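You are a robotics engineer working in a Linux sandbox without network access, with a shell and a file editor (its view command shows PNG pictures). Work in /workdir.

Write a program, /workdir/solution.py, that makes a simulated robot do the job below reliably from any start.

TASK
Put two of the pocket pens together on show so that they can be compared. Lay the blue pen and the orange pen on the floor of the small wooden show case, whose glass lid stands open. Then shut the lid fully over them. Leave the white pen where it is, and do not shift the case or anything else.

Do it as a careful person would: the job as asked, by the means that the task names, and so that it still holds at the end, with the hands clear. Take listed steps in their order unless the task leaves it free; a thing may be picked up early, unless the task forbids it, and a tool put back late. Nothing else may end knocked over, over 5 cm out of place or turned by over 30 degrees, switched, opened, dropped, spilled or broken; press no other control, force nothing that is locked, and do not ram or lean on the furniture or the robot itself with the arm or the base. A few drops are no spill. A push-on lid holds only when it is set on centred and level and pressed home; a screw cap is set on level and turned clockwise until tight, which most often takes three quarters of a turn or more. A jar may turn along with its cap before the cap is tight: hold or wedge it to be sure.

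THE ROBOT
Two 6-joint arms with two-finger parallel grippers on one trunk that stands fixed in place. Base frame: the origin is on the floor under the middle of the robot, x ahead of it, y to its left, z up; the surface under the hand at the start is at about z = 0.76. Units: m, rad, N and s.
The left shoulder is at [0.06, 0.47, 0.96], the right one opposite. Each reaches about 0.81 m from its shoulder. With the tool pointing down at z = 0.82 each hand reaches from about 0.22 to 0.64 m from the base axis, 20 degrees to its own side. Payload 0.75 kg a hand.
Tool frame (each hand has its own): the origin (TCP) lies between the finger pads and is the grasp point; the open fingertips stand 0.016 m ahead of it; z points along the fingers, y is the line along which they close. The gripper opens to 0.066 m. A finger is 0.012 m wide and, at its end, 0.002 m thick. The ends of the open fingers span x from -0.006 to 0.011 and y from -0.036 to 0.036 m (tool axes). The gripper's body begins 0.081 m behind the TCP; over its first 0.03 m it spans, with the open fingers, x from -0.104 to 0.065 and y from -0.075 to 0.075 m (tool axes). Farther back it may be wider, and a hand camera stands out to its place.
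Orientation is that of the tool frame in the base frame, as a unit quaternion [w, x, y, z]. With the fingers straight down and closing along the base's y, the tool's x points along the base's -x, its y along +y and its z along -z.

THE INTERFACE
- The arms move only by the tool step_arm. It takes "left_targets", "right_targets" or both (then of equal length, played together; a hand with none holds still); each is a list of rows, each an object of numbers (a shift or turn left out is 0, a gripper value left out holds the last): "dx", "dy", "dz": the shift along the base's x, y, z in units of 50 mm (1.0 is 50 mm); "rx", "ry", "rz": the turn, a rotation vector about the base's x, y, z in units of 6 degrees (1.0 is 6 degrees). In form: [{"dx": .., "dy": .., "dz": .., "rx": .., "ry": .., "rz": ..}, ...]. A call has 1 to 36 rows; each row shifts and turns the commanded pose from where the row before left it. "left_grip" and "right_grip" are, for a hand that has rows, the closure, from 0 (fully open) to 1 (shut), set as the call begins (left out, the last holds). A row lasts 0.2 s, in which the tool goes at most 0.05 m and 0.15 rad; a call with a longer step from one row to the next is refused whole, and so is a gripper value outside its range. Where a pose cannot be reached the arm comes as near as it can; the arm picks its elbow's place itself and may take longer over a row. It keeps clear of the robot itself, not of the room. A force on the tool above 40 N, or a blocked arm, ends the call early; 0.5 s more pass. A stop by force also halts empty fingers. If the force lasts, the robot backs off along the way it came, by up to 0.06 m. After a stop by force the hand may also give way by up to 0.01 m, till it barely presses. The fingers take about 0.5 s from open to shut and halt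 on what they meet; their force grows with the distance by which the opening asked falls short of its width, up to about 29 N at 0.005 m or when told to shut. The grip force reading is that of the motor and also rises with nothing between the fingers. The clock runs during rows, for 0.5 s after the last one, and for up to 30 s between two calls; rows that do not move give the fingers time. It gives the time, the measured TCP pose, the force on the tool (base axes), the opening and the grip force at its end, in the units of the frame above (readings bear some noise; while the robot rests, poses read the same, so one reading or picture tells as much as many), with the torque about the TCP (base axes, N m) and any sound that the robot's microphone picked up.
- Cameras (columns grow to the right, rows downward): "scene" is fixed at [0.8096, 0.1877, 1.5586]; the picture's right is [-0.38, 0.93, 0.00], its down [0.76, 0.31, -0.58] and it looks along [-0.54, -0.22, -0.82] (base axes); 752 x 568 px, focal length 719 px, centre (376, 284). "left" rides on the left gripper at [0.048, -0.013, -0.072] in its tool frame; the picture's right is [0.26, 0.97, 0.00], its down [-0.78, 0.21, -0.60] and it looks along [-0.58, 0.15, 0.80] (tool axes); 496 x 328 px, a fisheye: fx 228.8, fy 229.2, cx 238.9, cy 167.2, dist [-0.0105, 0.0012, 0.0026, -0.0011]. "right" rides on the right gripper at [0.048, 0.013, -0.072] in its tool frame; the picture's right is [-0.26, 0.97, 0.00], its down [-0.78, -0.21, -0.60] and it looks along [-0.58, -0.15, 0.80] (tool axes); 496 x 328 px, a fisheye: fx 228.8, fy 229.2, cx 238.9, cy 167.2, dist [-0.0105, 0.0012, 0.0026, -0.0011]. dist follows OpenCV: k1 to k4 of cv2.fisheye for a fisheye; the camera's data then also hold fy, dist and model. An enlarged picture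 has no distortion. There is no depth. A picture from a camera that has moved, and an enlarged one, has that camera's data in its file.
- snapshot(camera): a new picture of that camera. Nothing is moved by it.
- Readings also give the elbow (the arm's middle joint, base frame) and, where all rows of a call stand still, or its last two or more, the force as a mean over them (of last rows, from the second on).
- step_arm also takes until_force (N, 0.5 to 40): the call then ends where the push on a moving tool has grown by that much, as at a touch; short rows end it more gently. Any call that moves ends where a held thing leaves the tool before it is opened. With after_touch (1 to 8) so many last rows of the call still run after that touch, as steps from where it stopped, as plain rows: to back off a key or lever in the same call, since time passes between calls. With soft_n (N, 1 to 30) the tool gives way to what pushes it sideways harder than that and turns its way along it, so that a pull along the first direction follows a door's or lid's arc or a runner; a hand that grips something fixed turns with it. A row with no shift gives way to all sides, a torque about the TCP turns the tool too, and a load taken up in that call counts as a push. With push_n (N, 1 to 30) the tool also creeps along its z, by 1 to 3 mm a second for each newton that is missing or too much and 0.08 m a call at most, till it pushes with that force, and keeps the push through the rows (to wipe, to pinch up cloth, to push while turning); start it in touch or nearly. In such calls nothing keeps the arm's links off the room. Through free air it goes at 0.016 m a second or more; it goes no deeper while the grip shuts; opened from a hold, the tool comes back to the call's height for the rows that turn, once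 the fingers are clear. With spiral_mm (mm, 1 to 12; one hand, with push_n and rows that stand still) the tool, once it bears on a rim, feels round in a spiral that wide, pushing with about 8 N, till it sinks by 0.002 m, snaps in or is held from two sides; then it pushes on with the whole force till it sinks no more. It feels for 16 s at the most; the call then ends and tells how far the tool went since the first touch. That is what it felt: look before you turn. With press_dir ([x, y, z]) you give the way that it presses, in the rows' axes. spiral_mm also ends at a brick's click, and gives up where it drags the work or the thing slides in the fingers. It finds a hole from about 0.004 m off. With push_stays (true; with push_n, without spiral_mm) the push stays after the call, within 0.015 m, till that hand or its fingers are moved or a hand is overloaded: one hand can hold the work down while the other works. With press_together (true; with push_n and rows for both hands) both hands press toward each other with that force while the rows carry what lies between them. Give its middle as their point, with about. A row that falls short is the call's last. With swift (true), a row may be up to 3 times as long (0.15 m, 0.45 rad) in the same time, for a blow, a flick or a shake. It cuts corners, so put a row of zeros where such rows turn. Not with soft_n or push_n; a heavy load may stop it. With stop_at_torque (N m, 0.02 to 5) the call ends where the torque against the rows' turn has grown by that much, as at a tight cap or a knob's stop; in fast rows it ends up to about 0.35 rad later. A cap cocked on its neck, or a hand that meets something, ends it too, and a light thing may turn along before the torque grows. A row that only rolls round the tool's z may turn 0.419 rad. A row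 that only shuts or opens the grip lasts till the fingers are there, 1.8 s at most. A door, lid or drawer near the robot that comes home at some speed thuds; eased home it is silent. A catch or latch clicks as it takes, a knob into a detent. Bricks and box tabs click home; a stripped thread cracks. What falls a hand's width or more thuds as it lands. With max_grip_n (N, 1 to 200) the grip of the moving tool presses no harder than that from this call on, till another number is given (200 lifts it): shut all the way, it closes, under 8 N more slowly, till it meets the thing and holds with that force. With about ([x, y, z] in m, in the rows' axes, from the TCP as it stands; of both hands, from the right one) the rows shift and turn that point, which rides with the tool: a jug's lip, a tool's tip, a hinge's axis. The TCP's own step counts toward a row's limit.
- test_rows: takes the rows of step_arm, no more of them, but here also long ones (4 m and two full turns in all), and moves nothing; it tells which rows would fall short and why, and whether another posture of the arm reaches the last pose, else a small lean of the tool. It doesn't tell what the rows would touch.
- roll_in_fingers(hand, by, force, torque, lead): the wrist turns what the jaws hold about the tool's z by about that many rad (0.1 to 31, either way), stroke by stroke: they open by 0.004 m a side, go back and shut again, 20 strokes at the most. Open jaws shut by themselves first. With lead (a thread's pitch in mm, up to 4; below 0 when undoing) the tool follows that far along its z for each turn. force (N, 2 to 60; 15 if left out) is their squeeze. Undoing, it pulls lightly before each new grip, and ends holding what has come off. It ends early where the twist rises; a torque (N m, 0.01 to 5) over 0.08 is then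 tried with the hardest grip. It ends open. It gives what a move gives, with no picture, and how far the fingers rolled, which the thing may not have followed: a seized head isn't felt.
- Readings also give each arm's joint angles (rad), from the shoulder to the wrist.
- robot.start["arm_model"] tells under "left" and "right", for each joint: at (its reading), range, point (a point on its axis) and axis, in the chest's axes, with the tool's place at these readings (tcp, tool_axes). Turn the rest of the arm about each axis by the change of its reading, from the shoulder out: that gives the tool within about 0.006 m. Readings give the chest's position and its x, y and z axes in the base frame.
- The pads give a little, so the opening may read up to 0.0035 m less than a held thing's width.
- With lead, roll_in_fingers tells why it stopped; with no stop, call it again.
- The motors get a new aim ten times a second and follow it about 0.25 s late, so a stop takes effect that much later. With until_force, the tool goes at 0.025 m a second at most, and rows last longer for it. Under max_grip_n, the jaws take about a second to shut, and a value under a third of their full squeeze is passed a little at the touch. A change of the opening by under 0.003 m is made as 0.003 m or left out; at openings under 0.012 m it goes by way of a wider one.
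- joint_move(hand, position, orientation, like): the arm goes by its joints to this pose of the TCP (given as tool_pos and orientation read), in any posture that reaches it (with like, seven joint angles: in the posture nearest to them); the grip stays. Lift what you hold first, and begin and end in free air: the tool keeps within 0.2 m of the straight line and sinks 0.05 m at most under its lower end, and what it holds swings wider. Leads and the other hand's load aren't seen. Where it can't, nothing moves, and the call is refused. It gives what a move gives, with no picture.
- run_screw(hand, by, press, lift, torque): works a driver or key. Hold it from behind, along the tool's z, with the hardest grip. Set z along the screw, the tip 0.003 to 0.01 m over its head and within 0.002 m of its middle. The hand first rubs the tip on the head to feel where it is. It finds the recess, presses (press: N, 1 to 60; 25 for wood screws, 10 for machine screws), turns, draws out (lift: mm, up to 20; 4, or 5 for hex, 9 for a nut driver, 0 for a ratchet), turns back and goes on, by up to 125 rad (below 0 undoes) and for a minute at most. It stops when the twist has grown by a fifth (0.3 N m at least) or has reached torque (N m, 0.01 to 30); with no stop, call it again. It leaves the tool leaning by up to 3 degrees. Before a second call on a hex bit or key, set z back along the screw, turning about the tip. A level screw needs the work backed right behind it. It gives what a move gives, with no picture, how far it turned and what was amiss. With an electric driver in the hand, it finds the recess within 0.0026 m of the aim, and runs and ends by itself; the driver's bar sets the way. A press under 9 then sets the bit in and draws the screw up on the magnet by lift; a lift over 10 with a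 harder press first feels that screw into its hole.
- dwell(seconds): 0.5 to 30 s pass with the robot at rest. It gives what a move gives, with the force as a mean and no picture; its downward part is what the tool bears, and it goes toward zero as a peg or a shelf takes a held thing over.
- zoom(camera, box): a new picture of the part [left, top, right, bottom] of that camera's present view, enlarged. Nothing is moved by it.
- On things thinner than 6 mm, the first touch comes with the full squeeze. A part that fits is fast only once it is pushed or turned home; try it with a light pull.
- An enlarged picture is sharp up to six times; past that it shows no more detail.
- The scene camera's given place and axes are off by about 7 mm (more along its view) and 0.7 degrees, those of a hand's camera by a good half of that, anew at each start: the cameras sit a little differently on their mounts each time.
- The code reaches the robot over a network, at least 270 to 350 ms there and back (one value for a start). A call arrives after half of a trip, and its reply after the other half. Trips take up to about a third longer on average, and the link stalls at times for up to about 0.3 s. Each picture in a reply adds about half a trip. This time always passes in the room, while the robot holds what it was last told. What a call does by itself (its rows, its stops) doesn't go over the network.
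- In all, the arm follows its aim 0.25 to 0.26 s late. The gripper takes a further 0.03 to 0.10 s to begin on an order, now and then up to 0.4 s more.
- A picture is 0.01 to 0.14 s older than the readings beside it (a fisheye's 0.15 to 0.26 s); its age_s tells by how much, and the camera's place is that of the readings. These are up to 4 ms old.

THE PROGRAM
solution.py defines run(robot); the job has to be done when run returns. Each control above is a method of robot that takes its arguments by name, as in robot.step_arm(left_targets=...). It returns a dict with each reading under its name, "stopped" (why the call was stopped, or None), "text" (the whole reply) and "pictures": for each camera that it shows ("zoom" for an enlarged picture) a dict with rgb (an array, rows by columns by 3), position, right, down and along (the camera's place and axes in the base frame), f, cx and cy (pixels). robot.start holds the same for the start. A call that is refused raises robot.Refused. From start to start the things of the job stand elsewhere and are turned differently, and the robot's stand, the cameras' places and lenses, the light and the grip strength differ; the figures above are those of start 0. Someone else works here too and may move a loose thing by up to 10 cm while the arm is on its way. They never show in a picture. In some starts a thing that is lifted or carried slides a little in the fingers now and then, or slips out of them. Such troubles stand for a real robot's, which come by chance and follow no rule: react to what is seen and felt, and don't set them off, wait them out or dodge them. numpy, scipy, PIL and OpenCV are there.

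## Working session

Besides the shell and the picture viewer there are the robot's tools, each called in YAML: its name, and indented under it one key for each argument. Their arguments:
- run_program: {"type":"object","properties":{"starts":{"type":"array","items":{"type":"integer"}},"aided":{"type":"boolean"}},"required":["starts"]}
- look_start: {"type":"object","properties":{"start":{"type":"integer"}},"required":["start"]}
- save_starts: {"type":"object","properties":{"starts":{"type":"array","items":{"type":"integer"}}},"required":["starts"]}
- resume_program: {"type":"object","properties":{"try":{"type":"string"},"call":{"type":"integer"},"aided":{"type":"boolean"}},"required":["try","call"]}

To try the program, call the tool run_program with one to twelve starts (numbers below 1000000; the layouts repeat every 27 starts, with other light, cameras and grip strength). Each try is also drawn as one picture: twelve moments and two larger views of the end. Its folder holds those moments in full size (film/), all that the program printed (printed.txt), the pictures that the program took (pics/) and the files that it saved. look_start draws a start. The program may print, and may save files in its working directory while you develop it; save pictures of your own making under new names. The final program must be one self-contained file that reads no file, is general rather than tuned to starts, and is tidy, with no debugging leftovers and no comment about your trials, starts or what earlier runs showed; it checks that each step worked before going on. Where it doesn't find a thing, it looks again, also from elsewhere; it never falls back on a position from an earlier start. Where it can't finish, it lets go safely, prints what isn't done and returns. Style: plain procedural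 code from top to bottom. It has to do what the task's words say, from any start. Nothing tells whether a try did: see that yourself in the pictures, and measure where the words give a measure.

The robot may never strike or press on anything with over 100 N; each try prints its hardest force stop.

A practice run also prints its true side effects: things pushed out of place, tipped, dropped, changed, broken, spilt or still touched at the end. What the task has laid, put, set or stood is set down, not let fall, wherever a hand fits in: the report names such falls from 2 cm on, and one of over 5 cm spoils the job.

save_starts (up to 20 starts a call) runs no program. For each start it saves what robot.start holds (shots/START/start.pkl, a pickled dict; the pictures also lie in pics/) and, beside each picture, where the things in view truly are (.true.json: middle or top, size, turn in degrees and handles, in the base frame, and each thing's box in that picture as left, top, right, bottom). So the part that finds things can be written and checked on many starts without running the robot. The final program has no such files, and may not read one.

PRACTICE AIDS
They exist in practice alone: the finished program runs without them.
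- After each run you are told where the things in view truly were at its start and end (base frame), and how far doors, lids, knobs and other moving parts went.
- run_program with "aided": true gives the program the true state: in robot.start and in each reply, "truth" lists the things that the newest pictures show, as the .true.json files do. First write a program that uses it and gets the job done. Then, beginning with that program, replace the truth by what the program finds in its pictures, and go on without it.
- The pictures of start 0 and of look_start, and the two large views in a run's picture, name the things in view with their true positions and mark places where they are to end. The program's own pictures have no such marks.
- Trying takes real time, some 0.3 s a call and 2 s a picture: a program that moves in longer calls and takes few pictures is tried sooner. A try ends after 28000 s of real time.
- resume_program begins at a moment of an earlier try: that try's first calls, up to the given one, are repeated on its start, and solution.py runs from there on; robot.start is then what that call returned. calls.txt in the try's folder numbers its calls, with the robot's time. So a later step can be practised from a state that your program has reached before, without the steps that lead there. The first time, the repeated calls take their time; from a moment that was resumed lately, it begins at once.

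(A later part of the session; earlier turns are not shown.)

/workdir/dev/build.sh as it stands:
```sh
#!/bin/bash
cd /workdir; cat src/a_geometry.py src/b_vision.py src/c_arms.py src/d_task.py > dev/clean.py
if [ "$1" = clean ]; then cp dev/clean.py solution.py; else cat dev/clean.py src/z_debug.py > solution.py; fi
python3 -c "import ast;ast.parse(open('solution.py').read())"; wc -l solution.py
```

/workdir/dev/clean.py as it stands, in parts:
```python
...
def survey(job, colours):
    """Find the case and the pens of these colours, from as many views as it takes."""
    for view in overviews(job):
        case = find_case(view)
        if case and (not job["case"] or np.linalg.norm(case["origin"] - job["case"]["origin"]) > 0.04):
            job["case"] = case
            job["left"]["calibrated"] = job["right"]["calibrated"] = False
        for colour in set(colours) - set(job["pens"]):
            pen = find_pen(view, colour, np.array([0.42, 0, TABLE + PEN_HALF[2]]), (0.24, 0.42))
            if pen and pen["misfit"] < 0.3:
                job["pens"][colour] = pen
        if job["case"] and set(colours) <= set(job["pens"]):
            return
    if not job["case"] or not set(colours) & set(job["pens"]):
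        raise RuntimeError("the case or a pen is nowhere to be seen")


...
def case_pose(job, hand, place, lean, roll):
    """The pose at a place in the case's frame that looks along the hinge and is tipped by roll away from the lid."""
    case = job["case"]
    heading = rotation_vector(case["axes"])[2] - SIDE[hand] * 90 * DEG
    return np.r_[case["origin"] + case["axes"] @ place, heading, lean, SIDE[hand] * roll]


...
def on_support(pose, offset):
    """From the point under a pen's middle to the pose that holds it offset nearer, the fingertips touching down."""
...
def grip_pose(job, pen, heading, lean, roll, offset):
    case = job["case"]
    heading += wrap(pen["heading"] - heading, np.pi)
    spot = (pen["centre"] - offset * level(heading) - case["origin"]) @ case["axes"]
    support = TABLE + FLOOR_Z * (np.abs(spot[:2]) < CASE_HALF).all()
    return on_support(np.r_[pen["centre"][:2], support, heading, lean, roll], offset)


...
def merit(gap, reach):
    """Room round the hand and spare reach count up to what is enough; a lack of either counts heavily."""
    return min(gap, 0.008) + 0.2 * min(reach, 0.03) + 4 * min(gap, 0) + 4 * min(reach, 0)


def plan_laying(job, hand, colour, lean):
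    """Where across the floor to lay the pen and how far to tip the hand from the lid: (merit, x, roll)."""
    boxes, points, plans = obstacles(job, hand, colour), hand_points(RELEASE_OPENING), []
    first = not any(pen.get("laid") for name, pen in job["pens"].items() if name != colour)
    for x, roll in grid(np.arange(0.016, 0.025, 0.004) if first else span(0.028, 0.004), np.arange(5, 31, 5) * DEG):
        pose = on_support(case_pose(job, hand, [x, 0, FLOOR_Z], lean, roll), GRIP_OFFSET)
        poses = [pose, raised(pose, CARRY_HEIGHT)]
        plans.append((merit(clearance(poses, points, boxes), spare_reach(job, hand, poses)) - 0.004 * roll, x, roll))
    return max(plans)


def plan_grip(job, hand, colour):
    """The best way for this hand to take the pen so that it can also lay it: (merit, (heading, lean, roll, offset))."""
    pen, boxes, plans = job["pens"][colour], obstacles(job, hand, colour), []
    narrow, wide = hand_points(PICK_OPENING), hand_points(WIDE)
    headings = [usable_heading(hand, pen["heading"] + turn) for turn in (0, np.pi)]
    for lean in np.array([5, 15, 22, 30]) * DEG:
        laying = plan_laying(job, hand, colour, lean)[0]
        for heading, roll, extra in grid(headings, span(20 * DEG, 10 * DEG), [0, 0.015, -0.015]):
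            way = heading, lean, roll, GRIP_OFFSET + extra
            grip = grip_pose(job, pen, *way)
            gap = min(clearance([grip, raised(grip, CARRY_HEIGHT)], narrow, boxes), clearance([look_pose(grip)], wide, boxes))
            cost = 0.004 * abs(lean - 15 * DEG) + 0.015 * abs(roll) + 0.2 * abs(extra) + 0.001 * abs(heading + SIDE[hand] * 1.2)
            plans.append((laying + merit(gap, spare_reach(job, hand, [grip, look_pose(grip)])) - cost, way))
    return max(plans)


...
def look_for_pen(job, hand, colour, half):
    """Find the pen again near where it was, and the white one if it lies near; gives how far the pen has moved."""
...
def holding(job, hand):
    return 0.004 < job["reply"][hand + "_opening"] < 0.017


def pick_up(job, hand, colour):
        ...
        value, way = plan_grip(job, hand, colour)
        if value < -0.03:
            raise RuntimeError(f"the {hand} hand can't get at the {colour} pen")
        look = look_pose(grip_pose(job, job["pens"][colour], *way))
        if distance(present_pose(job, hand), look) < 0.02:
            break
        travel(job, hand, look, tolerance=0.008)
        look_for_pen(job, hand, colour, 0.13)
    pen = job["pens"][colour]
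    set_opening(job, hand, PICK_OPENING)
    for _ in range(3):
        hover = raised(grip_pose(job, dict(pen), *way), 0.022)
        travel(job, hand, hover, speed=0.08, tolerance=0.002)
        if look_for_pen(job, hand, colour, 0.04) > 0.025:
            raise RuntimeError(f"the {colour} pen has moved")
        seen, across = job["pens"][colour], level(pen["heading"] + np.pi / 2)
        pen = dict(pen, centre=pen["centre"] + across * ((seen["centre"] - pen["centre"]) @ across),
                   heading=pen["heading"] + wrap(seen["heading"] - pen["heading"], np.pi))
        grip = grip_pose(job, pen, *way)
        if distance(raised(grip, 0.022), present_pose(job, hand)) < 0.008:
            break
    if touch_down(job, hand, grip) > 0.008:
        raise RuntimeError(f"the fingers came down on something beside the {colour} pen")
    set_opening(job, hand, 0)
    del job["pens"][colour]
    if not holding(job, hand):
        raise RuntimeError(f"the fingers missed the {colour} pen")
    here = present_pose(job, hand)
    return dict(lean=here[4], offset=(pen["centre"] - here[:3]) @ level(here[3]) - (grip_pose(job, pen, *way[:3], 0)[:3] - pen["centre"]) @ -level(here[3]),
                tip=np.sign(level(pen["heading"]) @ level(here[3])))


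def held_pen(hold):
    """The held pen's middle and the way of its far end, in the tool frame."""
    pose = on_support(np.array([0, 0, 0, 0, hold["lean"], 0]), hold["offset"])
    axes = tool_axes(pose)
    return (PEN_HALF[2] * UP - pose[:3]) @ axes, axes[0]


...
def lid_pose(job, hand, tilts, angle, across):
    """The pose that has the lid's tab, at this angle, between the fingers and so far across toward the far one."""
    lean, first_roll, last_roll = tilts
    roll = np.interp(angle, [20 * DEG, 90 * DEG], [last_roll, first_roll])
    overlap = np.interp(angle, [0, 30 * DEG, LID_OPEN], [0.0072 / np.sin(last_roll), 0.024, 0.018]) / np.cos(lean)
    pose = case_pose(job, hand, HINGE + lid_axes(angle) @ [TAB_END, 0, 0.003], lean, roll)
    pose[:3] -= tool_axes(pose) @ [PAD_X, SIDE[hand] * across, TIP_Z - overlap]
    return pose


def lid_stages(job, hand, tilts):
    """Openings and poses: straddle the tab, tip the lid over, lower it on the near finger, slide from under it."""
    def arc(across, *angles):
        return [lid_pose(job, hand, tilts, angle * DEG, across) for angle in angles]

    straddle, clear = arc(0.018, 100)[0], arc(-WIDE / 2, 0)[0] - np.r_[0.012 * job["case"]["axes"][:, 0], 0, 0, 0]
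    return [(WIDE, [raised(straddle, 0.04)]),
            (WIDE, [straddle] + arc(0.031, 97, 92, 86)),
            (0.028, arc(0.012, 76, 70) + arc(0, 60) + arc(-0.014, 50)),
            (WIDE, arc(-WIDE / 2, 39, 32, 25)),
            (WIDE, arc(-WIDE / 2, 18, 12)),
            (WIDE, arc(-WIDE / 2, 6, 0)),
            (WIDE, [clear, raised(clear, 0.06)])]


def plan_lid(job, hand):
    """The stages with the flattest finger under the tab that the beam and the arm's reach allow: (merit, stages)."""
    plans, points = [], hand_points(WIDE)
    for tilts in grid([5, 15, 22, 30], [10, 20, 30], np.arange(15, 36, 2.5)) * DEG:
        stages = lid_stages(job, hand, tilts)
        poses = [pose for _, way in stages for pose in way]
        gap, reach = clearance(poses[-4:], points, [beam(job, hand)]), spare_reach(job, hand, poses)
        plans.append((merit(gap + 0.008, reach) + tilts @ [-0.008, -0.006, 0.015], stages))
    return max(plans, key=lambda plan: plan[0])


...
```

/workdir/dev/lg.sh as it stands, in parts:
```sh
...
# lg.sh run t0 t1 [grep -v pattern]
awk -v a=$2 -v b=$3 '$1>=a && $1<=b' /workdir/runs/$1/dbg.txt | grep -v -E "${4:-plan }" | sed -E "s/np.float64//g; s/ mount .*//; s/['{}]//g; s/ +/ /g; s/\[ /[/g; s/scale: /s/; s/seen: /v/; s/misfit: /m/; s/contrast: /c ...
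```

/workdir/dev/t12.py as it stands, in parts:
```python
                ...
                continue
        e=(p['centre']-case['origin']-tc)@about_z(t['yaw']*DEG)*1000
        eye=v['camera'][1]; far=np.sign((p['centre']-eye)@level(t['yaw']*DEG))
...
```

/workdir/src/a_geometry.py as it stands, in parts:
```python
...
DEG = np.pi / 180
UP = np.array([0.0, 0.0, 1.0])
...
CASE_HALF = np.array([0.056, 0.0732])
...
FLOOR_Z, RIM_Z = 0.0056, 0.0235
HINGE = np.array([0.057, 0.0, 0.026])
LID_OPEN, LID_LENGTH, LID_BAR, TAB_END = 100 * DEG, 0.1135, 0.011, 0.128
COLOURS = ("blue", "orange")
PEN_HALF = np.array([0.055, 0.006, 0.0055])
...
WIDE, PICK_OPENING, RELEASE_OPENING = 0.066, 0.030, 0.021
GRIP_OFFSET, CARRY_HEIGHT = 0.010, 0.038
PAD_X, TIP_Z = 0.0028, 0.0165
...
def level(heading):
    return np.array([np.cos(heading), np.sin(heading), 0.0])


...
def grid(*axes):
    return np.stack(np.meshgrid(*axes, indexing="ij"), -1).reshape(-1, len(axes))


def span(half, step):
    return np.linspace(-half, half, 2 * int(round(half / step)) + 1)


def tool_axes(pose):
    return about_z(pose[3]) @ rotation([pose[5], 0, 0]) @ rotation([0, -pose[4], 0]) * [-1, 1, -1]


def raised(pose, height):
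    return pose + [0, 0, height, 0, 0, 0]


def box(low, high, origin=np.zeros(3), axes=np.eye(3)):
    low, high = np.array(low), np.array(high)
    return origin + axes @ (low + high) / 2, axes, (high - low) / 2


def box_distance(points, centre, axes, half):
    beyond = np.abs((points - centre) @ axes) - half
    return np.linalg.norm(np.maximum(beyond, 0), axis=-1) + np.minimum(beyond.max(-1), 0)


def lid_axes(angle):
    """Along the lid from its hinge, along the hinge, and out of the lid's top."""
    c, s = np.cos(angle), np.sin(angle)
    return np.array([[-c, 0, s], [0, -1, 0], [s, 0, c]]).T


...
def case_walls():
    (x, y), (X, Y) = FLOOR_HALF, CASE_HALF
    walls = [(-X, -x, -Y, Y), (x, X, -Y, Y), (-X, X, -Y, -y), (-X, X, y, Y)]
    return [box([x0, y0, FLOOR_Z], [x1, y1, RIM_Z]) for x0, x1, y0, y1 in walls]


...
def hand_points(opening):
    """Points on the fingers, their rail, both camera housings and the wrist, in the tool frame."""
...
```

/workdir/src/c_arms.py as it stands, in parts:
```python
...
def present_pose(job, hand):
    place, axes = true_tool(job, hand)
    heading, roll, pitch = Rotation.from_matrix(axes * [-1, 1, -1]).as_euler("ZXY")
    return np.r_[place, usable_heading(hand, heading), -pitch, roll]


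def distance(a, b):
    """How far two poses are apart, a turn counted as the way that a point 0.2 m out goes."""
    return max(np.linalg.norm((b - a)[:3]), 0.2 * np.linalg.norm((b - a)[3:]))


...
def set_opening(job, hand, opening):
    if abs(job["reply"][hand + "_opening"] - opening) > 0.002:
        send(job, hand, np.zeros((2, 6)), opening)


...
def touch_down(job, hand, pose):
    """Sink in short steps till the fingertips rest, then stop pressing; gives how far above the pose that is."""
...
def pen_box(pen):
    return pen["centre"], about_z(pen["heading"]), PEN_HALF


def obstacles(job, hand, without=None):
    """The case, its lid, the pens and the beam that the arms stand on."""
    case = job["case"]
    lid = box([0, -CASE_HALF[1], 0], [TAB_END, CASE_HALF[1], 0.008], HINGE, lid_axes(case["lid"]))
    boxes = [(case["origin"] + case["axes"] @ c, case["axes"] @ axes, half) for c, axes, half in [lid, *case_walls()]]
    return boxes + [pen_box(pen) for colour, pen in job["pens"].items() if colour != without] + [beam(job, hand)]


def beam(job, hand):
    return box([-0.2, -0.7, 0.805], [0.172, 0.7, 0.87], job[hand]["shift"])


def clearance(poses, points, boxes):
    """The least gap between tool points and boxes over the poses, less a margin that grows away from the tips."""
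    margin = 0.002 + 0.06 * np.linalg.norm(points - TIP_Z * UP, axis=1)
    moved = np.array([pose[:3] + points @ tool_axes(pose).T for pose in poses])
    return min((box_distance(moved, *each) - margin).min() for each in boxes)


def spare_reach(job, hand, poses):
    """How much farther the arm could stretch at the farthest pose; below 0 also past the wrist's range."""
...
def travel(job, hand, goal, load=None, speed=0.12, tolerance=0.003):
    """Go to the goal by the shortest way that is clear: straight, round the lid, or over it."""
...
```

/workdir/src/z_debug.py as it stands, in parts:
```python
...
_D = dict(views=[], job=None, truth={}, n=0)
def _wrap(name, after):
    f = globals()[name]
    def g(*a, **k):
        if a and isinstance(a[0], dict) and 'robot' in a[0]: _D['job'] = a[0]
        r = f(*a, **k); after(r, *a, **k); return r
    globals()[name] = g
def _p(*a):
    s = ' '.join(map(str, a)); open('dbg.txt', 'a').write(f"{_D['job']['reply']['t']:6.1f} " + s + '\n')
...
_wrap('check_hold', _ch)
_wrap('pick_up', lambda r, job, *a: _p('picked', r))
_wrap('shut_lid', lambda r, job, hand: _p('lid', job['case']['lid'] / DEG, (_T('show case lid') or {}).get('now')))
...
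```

```bash
cd /workdir && sed -i "s/^        e=(p\['centre'\]/        if p is None: print(run,i,col,'None'); continue\n&/" dev/t12.py && python3 dev/t12.py 006_start2 007_start0 007_start1 007_start2 | sed -E "s/['{}]//g; s/scale: /s/; s/seen: /v/; s/misfit: /m/; s/contrast: /c/" | tail -n +11
```

```text
006_start2 11 orange None
006_start2 12 blue go_o err [-0.   1.4  0.1] tipfar 1.0 0 s1.02, v1.0, m0.05, c0.23
006_start2 12 orange false s1.22, v1.0, m0.15, c0.06
006_start2 13 orange None
006_start2 14 orange None
006_start2 15 orange None
006_start2 16 orange None
006_start2 17 orange look err [-159.5   10.3    6.1] tipfar 1.0 55 s1.28, v0.99, m0.09, c0.07
006_start2 18 blue go_o err [-0.   1.5  0.1] tipfar 1.0 0 s1.02, v1.0, m0.05, c0.24
006_start2 18 orange false s1.2, v1.0, m0.14, c0.07
006_start2 19 orange None
006_start2 20 orange None
006_start2 21 orange None
006_start2 22 orange None
006_start2 23 orange look err [-160.9    8.3    6.1] tipfar 1.0 55 s1.32, v0.97, m0.07, c0.06
006_start2 24 blue go_o err [0.5 1.7 0.1] tipfar 1.0 0 s1.02, v1.0, m0.04, c0.24
006_start2 24 orange false s1.22, v1.0, m0.18, c0.07
006_start2 25 orange None
006_start2 26 blue go_o err [0.5 1.7 0.1] tipfar 1.0 0 s1.02, v1.0, m0.05, c0.23
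006_start2 26 orange false s1.22, v1.0, m0.17, c0.07
006_start2 27 orange None
006_start2 28 orange None
006_start2 29 orange None
006_start2 30 orange None
006_start2 31 orange look err [-161.7    7.6    6.1] tipfar 1.0 55 s1.22, v0.99, m0.09, c0.07
006_start2 32 blue go_o err [0.5 1.6 0.1] tipfar 1.0 1 s1.02, v1.0, m0.04, c0.23
006_start2 32 orange false s1.2, v1.0, m0.17, c0.06
006_start2 33 orange None
006_start2 34 orange None
006_start2 35 orange None
006_start2 36 orange None
006_start2 37 orange look err [-160.6    8.1    6.1] tipfar 1.0 55 s1.26, v0.99, m0.09, c0.07
006_start2 38 blue go_o err [-0.   1.6  0.1] tipfar 1.0 0 s1.02, v1.0, m0.04, c0.23
006_start2 38 orange false s1.2, v1.0, m0.17, c0.07
006_start2 39 orange None
006_start2 40 orange None
006_start2 41 orange None
006_start2 42 orange None
006_start2 43 orange look err [-160.5    9.1    6.1] tipfar 1.0 55 s1.26, v0.99, m0.08, c0.06
006_start2 44 blue go_o err [-0.   1.4  0.1] tipfar 1.0 0 s1.0, v1.0, m0.05, c0.24
006_start2 44 orange false s1.2, v1.0, m0.17, c0.07
006_start2 45 orange None
006_start2 46 orange None
006_start2 47 orange None
006_start2 48 orange None
006_start2 49 orange look err [-163.5    5.     6.1] tipfar 1.0 55 s1.22, v0.99, m0.08, c0.07
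007_start0 1 blue look err [ 3.5 -4.3  0.5] tipfar 1.0 0 s1.02, v1.0, m0.09, c0.24
007_start0 2 blue look err [ 1.3 -2.2  0.5] tipfar 1.0 0 s1.02, v1.0, m0.05, c0.24
007_start0 5 blue go_o err [-1.5 -0.8  0.1] tipfar -1.0 0 s1.02, v1.0, m0.1, c0.23
007_start0 6 orange look err [14.5 -7.5  0.5] tipfar 1.0 0 s1.08, v1.0, m0.1, c0.27
007_start0 7 orange look err [15.9 -8.7  0.5] tipfar 1.0 0 s1.1, v1.0, m0.1, c0.26
007_start0 8 orange look err [11.8 -8.5  0.5] tipfar 1.0 0 s1.14, v1.0, m0.02, c0.28
007_start0 9 blue go_o err [-1.  -1.   0.1] tipfar -1.0 -1 s1.02, v1.0, m0.09, c0.23
007_start0 10 orange look err [13.3 -7.5  0.5] tipfar 1.0 0 s1.08, v1.0, m0.12, c0.26
007_start0 11 orange look err [11.  -8.   0.5] tipfar 1.0 -1 s1.12, v1.0, m0.05, c0.28
007_start0 12 blue go_o err [-1.5 -0.9  0.1] tipfar -1.0 -1 s1.02, v1.0, m0.1, c0.23
007_start0 13 orange look err [12.6 -7.1  0.5] tipfar 1.0 0 s1.06, v1.0, m0.12, c0.26
007_start0 14 orange look err [10.6 -7.5  0.5] tipfar 1.0 -1 s1.12, v1.0, m0.02, c0.28
007_start0 15 blue go_o err [-1.5 -1.   0.1] tipfar -1.0 -1 s1.02, v1.0, m0.1, c0.23
007_start0 16 orange look err [12.8 -7.4  0.5] tipfar 1.0 0 s1.06, v1.0, m0.12, c0.27
007_start0 17 orange look err [10.7 -7.7  0.5] tipfar 1.0 0 s1.12, v1.0, m0.02, c0.28
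007_start0 18 blue go_o err [-1.  -1.2  0.1] tipfar -1.0 -1 s1.02, v1.0, m0.1, c0.23
007_start0 19 orange look err [12.5 -7.   0.5] tipfar 1.0 0 s1.06, v1.0, m0.12, c0.27
007_start0 20 orange look err [ 8.1 -5.1  0.5] tipfar 1.0 0 s1.08, v1.0, m0.02, c0.27
007_start0 23 blue go_o err [-1.5 -1.   0.1] tipfar -1.0 0 s1.02, v1.0, m0.1, c0.24
007_start0 23 orange go_o err [ 0.9  0.5 -0.9] tipfar 1.0 0 s1.0, v1.0, m0.11, c0.3
007_start1 0 orange false s1.34, v1.0, m0.27, c0.07
007_start1 1 blue look err [-3.  -0.3  0.5] tipfar -1.0 2 s1.02, v1.0, m0.13, c0.26
007_start1 2 blue look err [-2.9  1.2  0.5] tipfar -1.0 1 s1.02, v1.0, m0.08, c0.25
007_start1 6 blue go_o err [-0.5  0.8  0.1] tipfar -1.0 1 s1.02, v1.0, m0.07, c0.17
007_start1 7 blue go_o err [0.5 0.4 0.1] tipfar 1.0 0 s1.0, v1.0, m0.04, c0.19
007_start1 8 orange look err [ 0.9 -0.1  0.5] tipfar 1.0 1 s0.98, v1.0, m0.11, c0.22
007_start1 9 orange look err [0.2 0.1 0.5] tipfar 1.0 1 s0.98, v1.0, m0.06, c0.24
007_start1 10 blue go_o err [0.5 0.7 0.1] tipfar 1.0 0 s1.0, v1.0, m0.04, c0.2
007_start1 11 orange look err [-0.8  2.7  0.5] tipfar 1.0 1 s0.94, v1.0, m0.14, c0.19
007_start1 12 orange look err [-0.4  0.5  0.5] tipfar 1.0 1 s0.96, v1.0, m0.11, c0.23
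007_start1 13 orange look err [0.7 0.4 0.5] tipfar 1.0 1 s0.98, v1.0, m0.06, c0.24
007_start1 17 blue go_o err [ 1.  -0.1  0.1] tipfar 1.0 0 s1.0, v1.0, m0.04, c0.21
007_start1 17 orange go_o err [0.5 1.1 0.1] tipfar 1.0 1 s1.0, v1.0, m0.1, c0.31
007_start1 18 blue go_o err [-1.   0.4  0.1] tipfar -1.0 0 s1.04, v1.0, m0.06, c0.24
007_start1 18 orange go_o err [-0.5  1.1  0.1] tipfar -1.0 1 s1.02, v1.0, m0.13, c0.32
007_start2 0 orange false s1.08, v1.0, m0.34, c0.07
007_start2 1 blue look err [-7.1 -1.3  0.5] tipfar -1.0 1 s1.04, v1.0, m0.08, c0.26
007_start2 2 blue look err [-4.8 -0.1  0.5] tipfar -1.0 1 s1.04, v1.0, m0.04, c0.27
007_start2 6 blue go_o err [-1.  -0.  -0.9] tipfar -1.0 1 s1.02, v1.0, m0.12, c0.26
007_start2 6 orange false s1.1, v1.0, m0.27, c0.07
007_start2 7 blue go_o err [ 2.   0.1 -0.9] tipfar 1.0 0 s1.02, v1.0, m0.09, c0.27
007_start2 7 orange false s1.2, v1.0, m0.2, c0.07
007_start2 8 orange look err [ 9.9 -0.6  0.5] tipfar -1.0 0 s0.94, v1.0, m0.14, c0.25
007_start2 9 orange look err [ 6.9 -0.7  0.5] tipfar -1.0 0 s0.96, v1.0, m0.07, c0.26
007_start2 12 blue go_o err [-2.1  6.7 -0.9] tipfar -1.0 2 s0.96, v1.0, m0.11, c0.11
007_start2 12 orange go_o err [  7.1   4.5 -11.9] tipfar 1.0 2 s1.08, v1.0, m0.06, c0.27
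```

```bash
cd /workdir && cat > dev/e2.py <<'EOF'
import sys; sys.path.insert(0,'dev'); from ed import *
sub('g','GRIP_OFFSET, CARRY_HEIGHT = 0.010, 0.038','GRIP_OFFSET, HOVER_HEIGHT, CARRY_HEIGHT = 0.010, 0.026, 0.038')
rep('c','def obstacles','def beam','''def obstacles(job, hand, without=()):
    """The case, its lid, the pens and the beam that the arms stand on."""
    case = job["case"]
    lid = box([0, -CASE_HALF[1], 0], [TAB_END, CASE_HALF[1], 0.008], HINGE, lid_axes(case["lid"]))
    boxes = [(case["origin"] + case["axes"] @ c, case["axes"] @ axes, half) for c, axes, half in [lid, *case_walls()]]
    return boxes + [pen_box(pen) for colour, pen in job["pens"].items() if colour not in without] + [beam(job, hand)]


''')
rep('d','def plan_laying','def plan_grip','''def plan_laying(job, hand, colour, lean):
    """Where across the floor to lay the pen and how far to tip the hand from the lid: (merit, x, roll).

    The first pen goes near the front wall, which leaves the most room for the second.
    """
    boxes, points, plans = obstacles(job, hand, COLOURS), hand_points(RELEASE_OPENING), []
    laid = [pen_box(pen) for name, pen in job["pens"].items() if name != colour and pen.get("laid")]
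    for x, roll in grid(span(0.028, 0.004) if laid else [-0.024, -0.02], np.arange(-5, 31, 5) * DEG):
        spot = case_pose(job, hand, [x, 0, FLOOR_Z], lean, roll)
        pose = on_support(spot, GRIP_OFFSET)
        poses = [pose, raised(pose, CARRY_HEIGHT)]
        gap = clearance(poses, points, boxes)
        if laid:
            line = spot[:3] + PEN_HALF[2] * UP + np.outer(span(0.05, 0.01), level(spot[3]))
            gap = min(gap, clearance([pose], points, laid) + 0.003, box_distance(line, *laid[0]).min() - 0.009)
        plans.append((merit(gap, spare_reach(job, hand, poses)) - 0.004 * abs(roll), x, roll))
    return max(plans)


''')
sub('d','obstacles(job, hand, colour), []\n    narrow','obstacles(job, hand, [colour]), []\n    narrow')
sub('d','''    job["pens"][colour] = pen
    if half > 0.1:''','''    if pen["seen"] > 0.95 and abs(pen["scale"] - 1) < 0.2:
        pen["centre"][:2] += (1 - 1 / pen["scale"]) * (view["camera"][1] - pen["centre"])[:2]
    job["pens"][colour] = pen
    if half > 0.1:''')
rep('d','    pen = job["pens"][colour]\n    set_opening','def held_pen','''    set_opening(job, hand, PICK_OPENING)
    grip = grip_pose(job, job["pens"][colour], *way)
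    for _ in range(3):
        travel(job, hand, raised(grip, HOVER_HEIGHT), speed=0.08, tolerance=0.002)
        if look_for_pen(job, hand, colour, 0.04) > 0.025:
            raise RuntimeError(f"the {colour} pen has moved")
        grip = grip_pose(job, job["pens"][colour], *way)
        if distance(raised(grip, HOVER_HEIGHT), present_pose(job, hand)) < 0.008:
            break
    if touch_down(job, hand, grip) > 0.016:
        raise RuntimeError(f"the fingers came down on something beside the {colour} pen")
    set_opening(job, hand, 0)
    pen, here = job["pens"].pop(colour), present_pose(job, hand)
    if not holding(job, hand):
        raise RuntimeError(f"the fingers missed the {colour} pen")
    return dict(lean=here[4], offset=way[3] + (grip - here)[:3] @ level(here[3]), tip=np.sign(np.cos(pen["heading"] - here[3])))


''')
# lid
sub('d','''    overlap = np.interp(angle, [0, 30 * DEG, LID_OPEN], [0.0072 / np.sin(last_roll), 0.024, 0.018]) / np.cos(lean)
''','''    last_overlap = min(0.0072 / np.sin(last_roll), (WIDE * np.sin(last_roll) - 0.01) / np.cos(last_roll))
    overlap = np.interp(angle, [0, 30 * DEG, LID_OPEN], [last_overlap, 0.024, 0.018]) / np.cos(lean)
''')
sub('d','''    straddle, clear = arc(0.018, 100)[0], arc(-WIDE / 2, 0)[0] - np.r_[0.012 * job["case"]["axes"][:, 0], 0, 0, 0]
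''','''    straddle, shut = arc(0.018, 100)[0], arc(-WIDE / 2, 0)[0]
    aside = shut - np.r_[0.005 * job["case"]["axes"][:, 0], 0, 0, 0]
    clear = aside - np.r_[0.003 * job["case"]["axes"][:, 0] + 0.022 * tool_axes(shut)[:, 2], 0, 0, 0]
''')
sub('d','(WIDE, [clear, raised(clear, 0.06)])]','(WIDE, [aside, clear, raised(clear, 0.04)])]')
sub('d','clearance(poses[-4:], points','clearance(poses[-5:], points')
sub('d','merit(gap + 0.008, reach) + tilts','merit(gap + 0.01, reach) + tilts')
sub('z',"_wrap('pick_up'","_wrap('lid_stages', lambda r, job, hand, tilts: _D.setdefault('tilts', {}).update({id(r): (tilts / DEG, r)}))\n_wrap('plan_lid', lambda r, job, hand: _p('lidplan', hand, round(r[0] * 1000, 1), _D.pop('tilts')[id(r[1])][0]))\n_wrap('pick_up'")
EOF
python3 dev/e2.py && dev/build.sh && cat dev/t10.py
```

```text
1080 solution.py
import pickle,json,sys,time,numpy as np,cv2
exec(open('dev/clean.py').read())
np.set_printoptions(precision=1,suppress=True,linewidth=200)
for s in range(27):
    st=pickle.load(open(f'shots/{s}/start.pkl','rb'))
    T={t['name']:t for t in json.load(open(f'shots/{s}/pics/000_scene.true.json'))['things']}
    job=dict(reply=st,case=dict(origin=np.r_[T['show case']['centre'][:2],TABLE],axes=np.eye(3),lid=LID_OPEN),pens={})
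    for h in SIDE: job[h]=dict(model=dict(st['arm_model'][h],chest=np.array(st['chest position'])),shift=np.zeros(3),turn=np.eye(3))
    for c in ['blue','orange','white']:
        t=T.get(c+' slider pen')
        if t: job['pens'][c]=dict(centre=np.array(t['centre']),heading=t['yaw']*DEG)
    out=f'{s} '; t0=time.time()
    for c in COLOURS:
        P={h:plan_grip(job,h,c) for h in SIDE}; h=max(P,key=lambda h:P[h][0]); v,way=P[h]; L=plan_laying(job,h,c,way[1])
        out+=f"| {h[0]} {v*1000:.0f} ({P[other(h)][0]*1000:.0f}) {np.array(way[:3])/DEG} {way[3]*1000:.0f} lay {L[0]*1000:.0f} x{L[1]*1000:.0f} r{L[2]/DEG:.0f} "
        job['pens'][c]=dict(centre=job['case']['origin']+[L[1],0,.011],heading=np.pi/2,laid=True)
    for h in SIDE:
        v,stg=plan_lid(job,h); out+=f"| lid {v*1000:.0f} {np.r_[stg[0][1][0][4:],stg[-1][1][0][5]]/DEG}"
    print(out[:3],out[out.index('| lid'):],f'{time.time()-t0:.1f}')
```

```bash
cd /workdir && sed -i "s/print(out\[:3\],out\[out.index('| lid'):\]/print(out/" dev/t10.py && python3 dev/t10.py | sed -E 's/ +/ /g; s/\. / /g; s/\.\]/]/g; s/\[ /[/g'
```

```text
0 | l 9 (-435) [6 30 -20] 10 lay 7 x-20 r0 | r 24 (-317) [125 15 0] 10 lay 11 x24 r30 | lid 11 [30 30 35]| lid 19 [5 -30 -35] 1.8
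1 | l 20 (-173) [-120 15 0] 10 lay 7 x-20 r0 | r 24 (-184) [27 15 0] 10 lay 11 x24 r30 | lid 17 [5 10 17.5]| lid 13 [30 -10 -17.5] 1.8
2 | l 20 (6) [-156 15 0] 10 lay 7 x-20 r0 | r 24 (-293) [126 15 0] 10 lay 11 x24 r30 | lid 19 [5 30 35]| lid 17 [15 -30 -35] 1.8
3 | l 19 (-382) [-6 30 0] 10 lay 7 x-20 r0 | r 25 (-227) [87 15 0] 10 lay 11 x24 r30 | lid 13 [30 30 35]| lid 13 [30 -30 -35] 1.8
4 | l 20 (-91) [-27 22 0] 10 lay 7 x-20 r0 | r 22 (19) [103 15 -10] 10 lay 11 x24 r30 | lid 15 [30 30 35]| lid 18 [22 -20 -35] 1.8
5 | l 20 (-130) [-114 15 0] 10 lay 7 x-20 r0 | r 24 (-21) [146 15 0] 10 lay 11 x24 r30 | lid 16 [30 30 35]| lid 20 [5 -20 -35] 1.8
6 | l 14 (-305) [-191 5 -10] 10 lay 8 x-20 r0 | r 25 (-166) [65 15 0] 10 lay 11 x24 r30 | lid 18 [22 20 35]| lid 19 [15 -20 -35] 1.8
7 | l 16 (-447) [-24 30 10] 10 lay 7 x-20 r0 | r 24 (-441) [120 15 0] 10 lay 11 x24 r30 | lid 9 [30 30 35]| lid 16 [30 -30 -35] 1.8
8 | l 20 (12) [-148 15 0] 10 lay 7 x-20 r0 | r 24 (-358) [27 15 0] 10 lay 11 x24 r30 | lid 14 [22 10 17.5]| lid 16 [5 -10 -17.5] 1.9
9 | l 21 (-139) [-68 15 0] 10 lay 7 x-20 r0 | r 25 (-18) [49 15 0] 10 lay 11 x24 r30 | lid 20 [5 10 35]| lid 16 [30 -30 -35] 1.9
10 | l 20 (-73) [-10 15 0] 10 lay 7 x-20 r0 | r 24 (-202) [123 15 0] 10 lay 11 x24 r30 | lid 19 [5 30 35]| lid 17 [15 -30 -35] 1.9
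11 | l 20 (-394) [-101 22 0] 10 lay 7 x-20 r0 | r 24 (10) [79 15 0] 10 lay 10 x24 r30 | lid 19 [5 30 35]| lid 10 [30 -30 -35] 1.9
12 | l 20 (-411) [-129 15 0] 10 lay 7 x-20 r0 | r 24 (13) [126 15 0] 10 lay 11 x24 r30 | lid 18 [22 20 35]| lid 11 [30 -30 -35] 1.9
13 | l 17 (-408) [-44 30 0] 10 lay 4 x-20 r5 | r 25 (-262) [55 15 0] 10 lay 11 x24 r30 | lid -62 [30 30 35]| lid 17 [22 -30 -35] 1.9
14 | l 20 (-235) [-20 15 0] 10 lay 7 x-20 r0 | r 24 (19) [-5 15 0] 10 lay 11 x24 r30 | lid 19 [5 30 35]| lid 12 [30 -30 -35] 1.9
15 | l 19 (15) [-173 22 0] 10 lay 7 x-20 r0 | r 25 (-521) [59 15 0] 10 lay 11 x24 r30 | lid 15 [30 30 35]| lid 21 [5 -10 -35] 1.8
16 | l 19 (3) [-159 5 0] 10 lay 8 x-20 r0 | r 25 (-250) [90 15 0] 10 lay 11 x24 r30 | lid 19 [5 30 35]| lid 17 [15 -30 -35] 1.8
17 | l 20 (20) [-123 15 0] 10 lay 7 x-20 r0 | r 25 (17) [79 15 0] 10 lay 11 x24 r30 | lid 19 [5 30 35]| lid 12 [30 -30 -35] 1.8
18 | l 19 (-388) [-24 30 0] 10 lay 7 x-20 r0 | r 24 (-393) [33 15 0] 10 lay 11 x24 r30 | lid 13 [30 30 35]| lid 19 [5 -30 -35] 1.8
19 | l 20 (-507) [-80 30 0] 10 lay 7 x-20 r0 | r 17 (16) [-9 30 10] 10 lay 8 x20 r25 | lid 21 [5 10 35]| lid -19 [30 -30 -35] 1.8
20 | l 20 (-115) [10 15 0] 10 lay 7 x-20 r0 | r 24 (-144) [110 15 0] 10 lay 11 x24 r30 | lid 20 [5 20 35]| lid 16 [30 -30 -35] 1.8
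21 | l 20 (-457) [-23 15 0] 10 lay 7 x-20 r0 | r 24 (-397) [127 15 0] 10 lay 11 x24 r30 | lid 18 [15 30 35]| lid 16 [30 -30 -35] 1.8
22 | l 20 (-233) [-112 15 0] 10 lay 7 x-20 r0 | r 22 (-115) [148 15 0] 10 lay 10 x24 r30 | lid 16 [30 30 35]| lid -16 [30 -30 -35] 1.8
23 | l 20 (-124) [-140 15 0] 10 lay 7 x-20 r0 | r 24 (-59) [106 15 0] 10 lay 11 x24 r30 | lid 16 [5 10 17.5]| lid 14 [22 -10 -17.5] 1.8
24 | l 18 (-76) [-89 15 -10] 10 lay 7 x-20 r0 | r 22 (-34) [27 22 0] 10 lay 10 x20 r25 | lid 17 [5 10 17.5]| lid 14 [22 -10 -17.5] 1.9
25 | l 21 (12) [-79 15 0] 10 lay 7 x-20 r0 | r 25 (-459) [58 15 0] 10 lay 11 x24 r30 | lid 19 [5 30 35]| lid 17 [15 -30 -35] 1.8
26 | l 20 (-267) [1 15 0] 10 lay 7 x-20 r0 | r 24 (-582) [30 15 0] 10 lay 11 x24 r30 | lid 18 [22 20 35]| lid 15 [30 -30 -35] 1.8
```

```bash
cd /workdir && python3 - <<'EOF'
import sys; sys.path.insert(0,'dev'); from ed import *
sub('d','[-0.024, -0.02]','[-0.02, -0.018]')
sub('d','clearance([pose], points, laid) + 0.003','clearance([pose], points, laid) + 0.006')
sub('d','- 0.004 * abs(roll), x, roll','- 0.02 * abs(roll), x, roll')
EOF
dev/build.sh; python3 dev/t10.py | sed -E 's/ +/ /g; s/\. / /g; s/\.\]/]/g; s/\[ /[/g; s/\| lid.*//' | head -8
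```

```text
1080 solution.py
0 | l 9 (-435) [6 30 -20] 10 lay 7 x-20 r0 | r 18 (-323) [125 15 0] 10 lay 5 x20 r25 
1 | l 21 (-173) [-120 5 0] 10 lay 9 x-18 r0 | r 17 (-192) [27 15 0] 10 lay 4 x24 r25 
2 | l 21 (6) [-156 5 0] 10 lay 9 x-18 r0 | r 17 (-300) [126 15 0] 10 lay 4 x24 r25 
3 | l 19 (-382) [-6 30 0] 10 lay 7 x-20 r0 | r 19 (-233) [87 15 0] 10 lay 5 x20 r25 
4 | l 20 (-89) [-27 22 0] 10 lay 7 x-20 r0 | r 16 (14) [103 15 -10] 10 lay 5 x20 r25 
5 | l 21 (-130) [-114 15 0] 10 lay 7 x-18 r0 | r 16 (-28) [146 15 0] 10 lay 4 x24 r25 
6 | l 15 (-305) [-191 5 -10] 10 lay 9 x-18 r0 | r 18 (-172) [65 15 0] 10 lay 4 x24 r25 
7 | l 16 (-446) [-24 30 10] 10 lay 7 x-20 r0 | r 18 (-447) [120 15 0] 10 lay 5 x20 r25 
```

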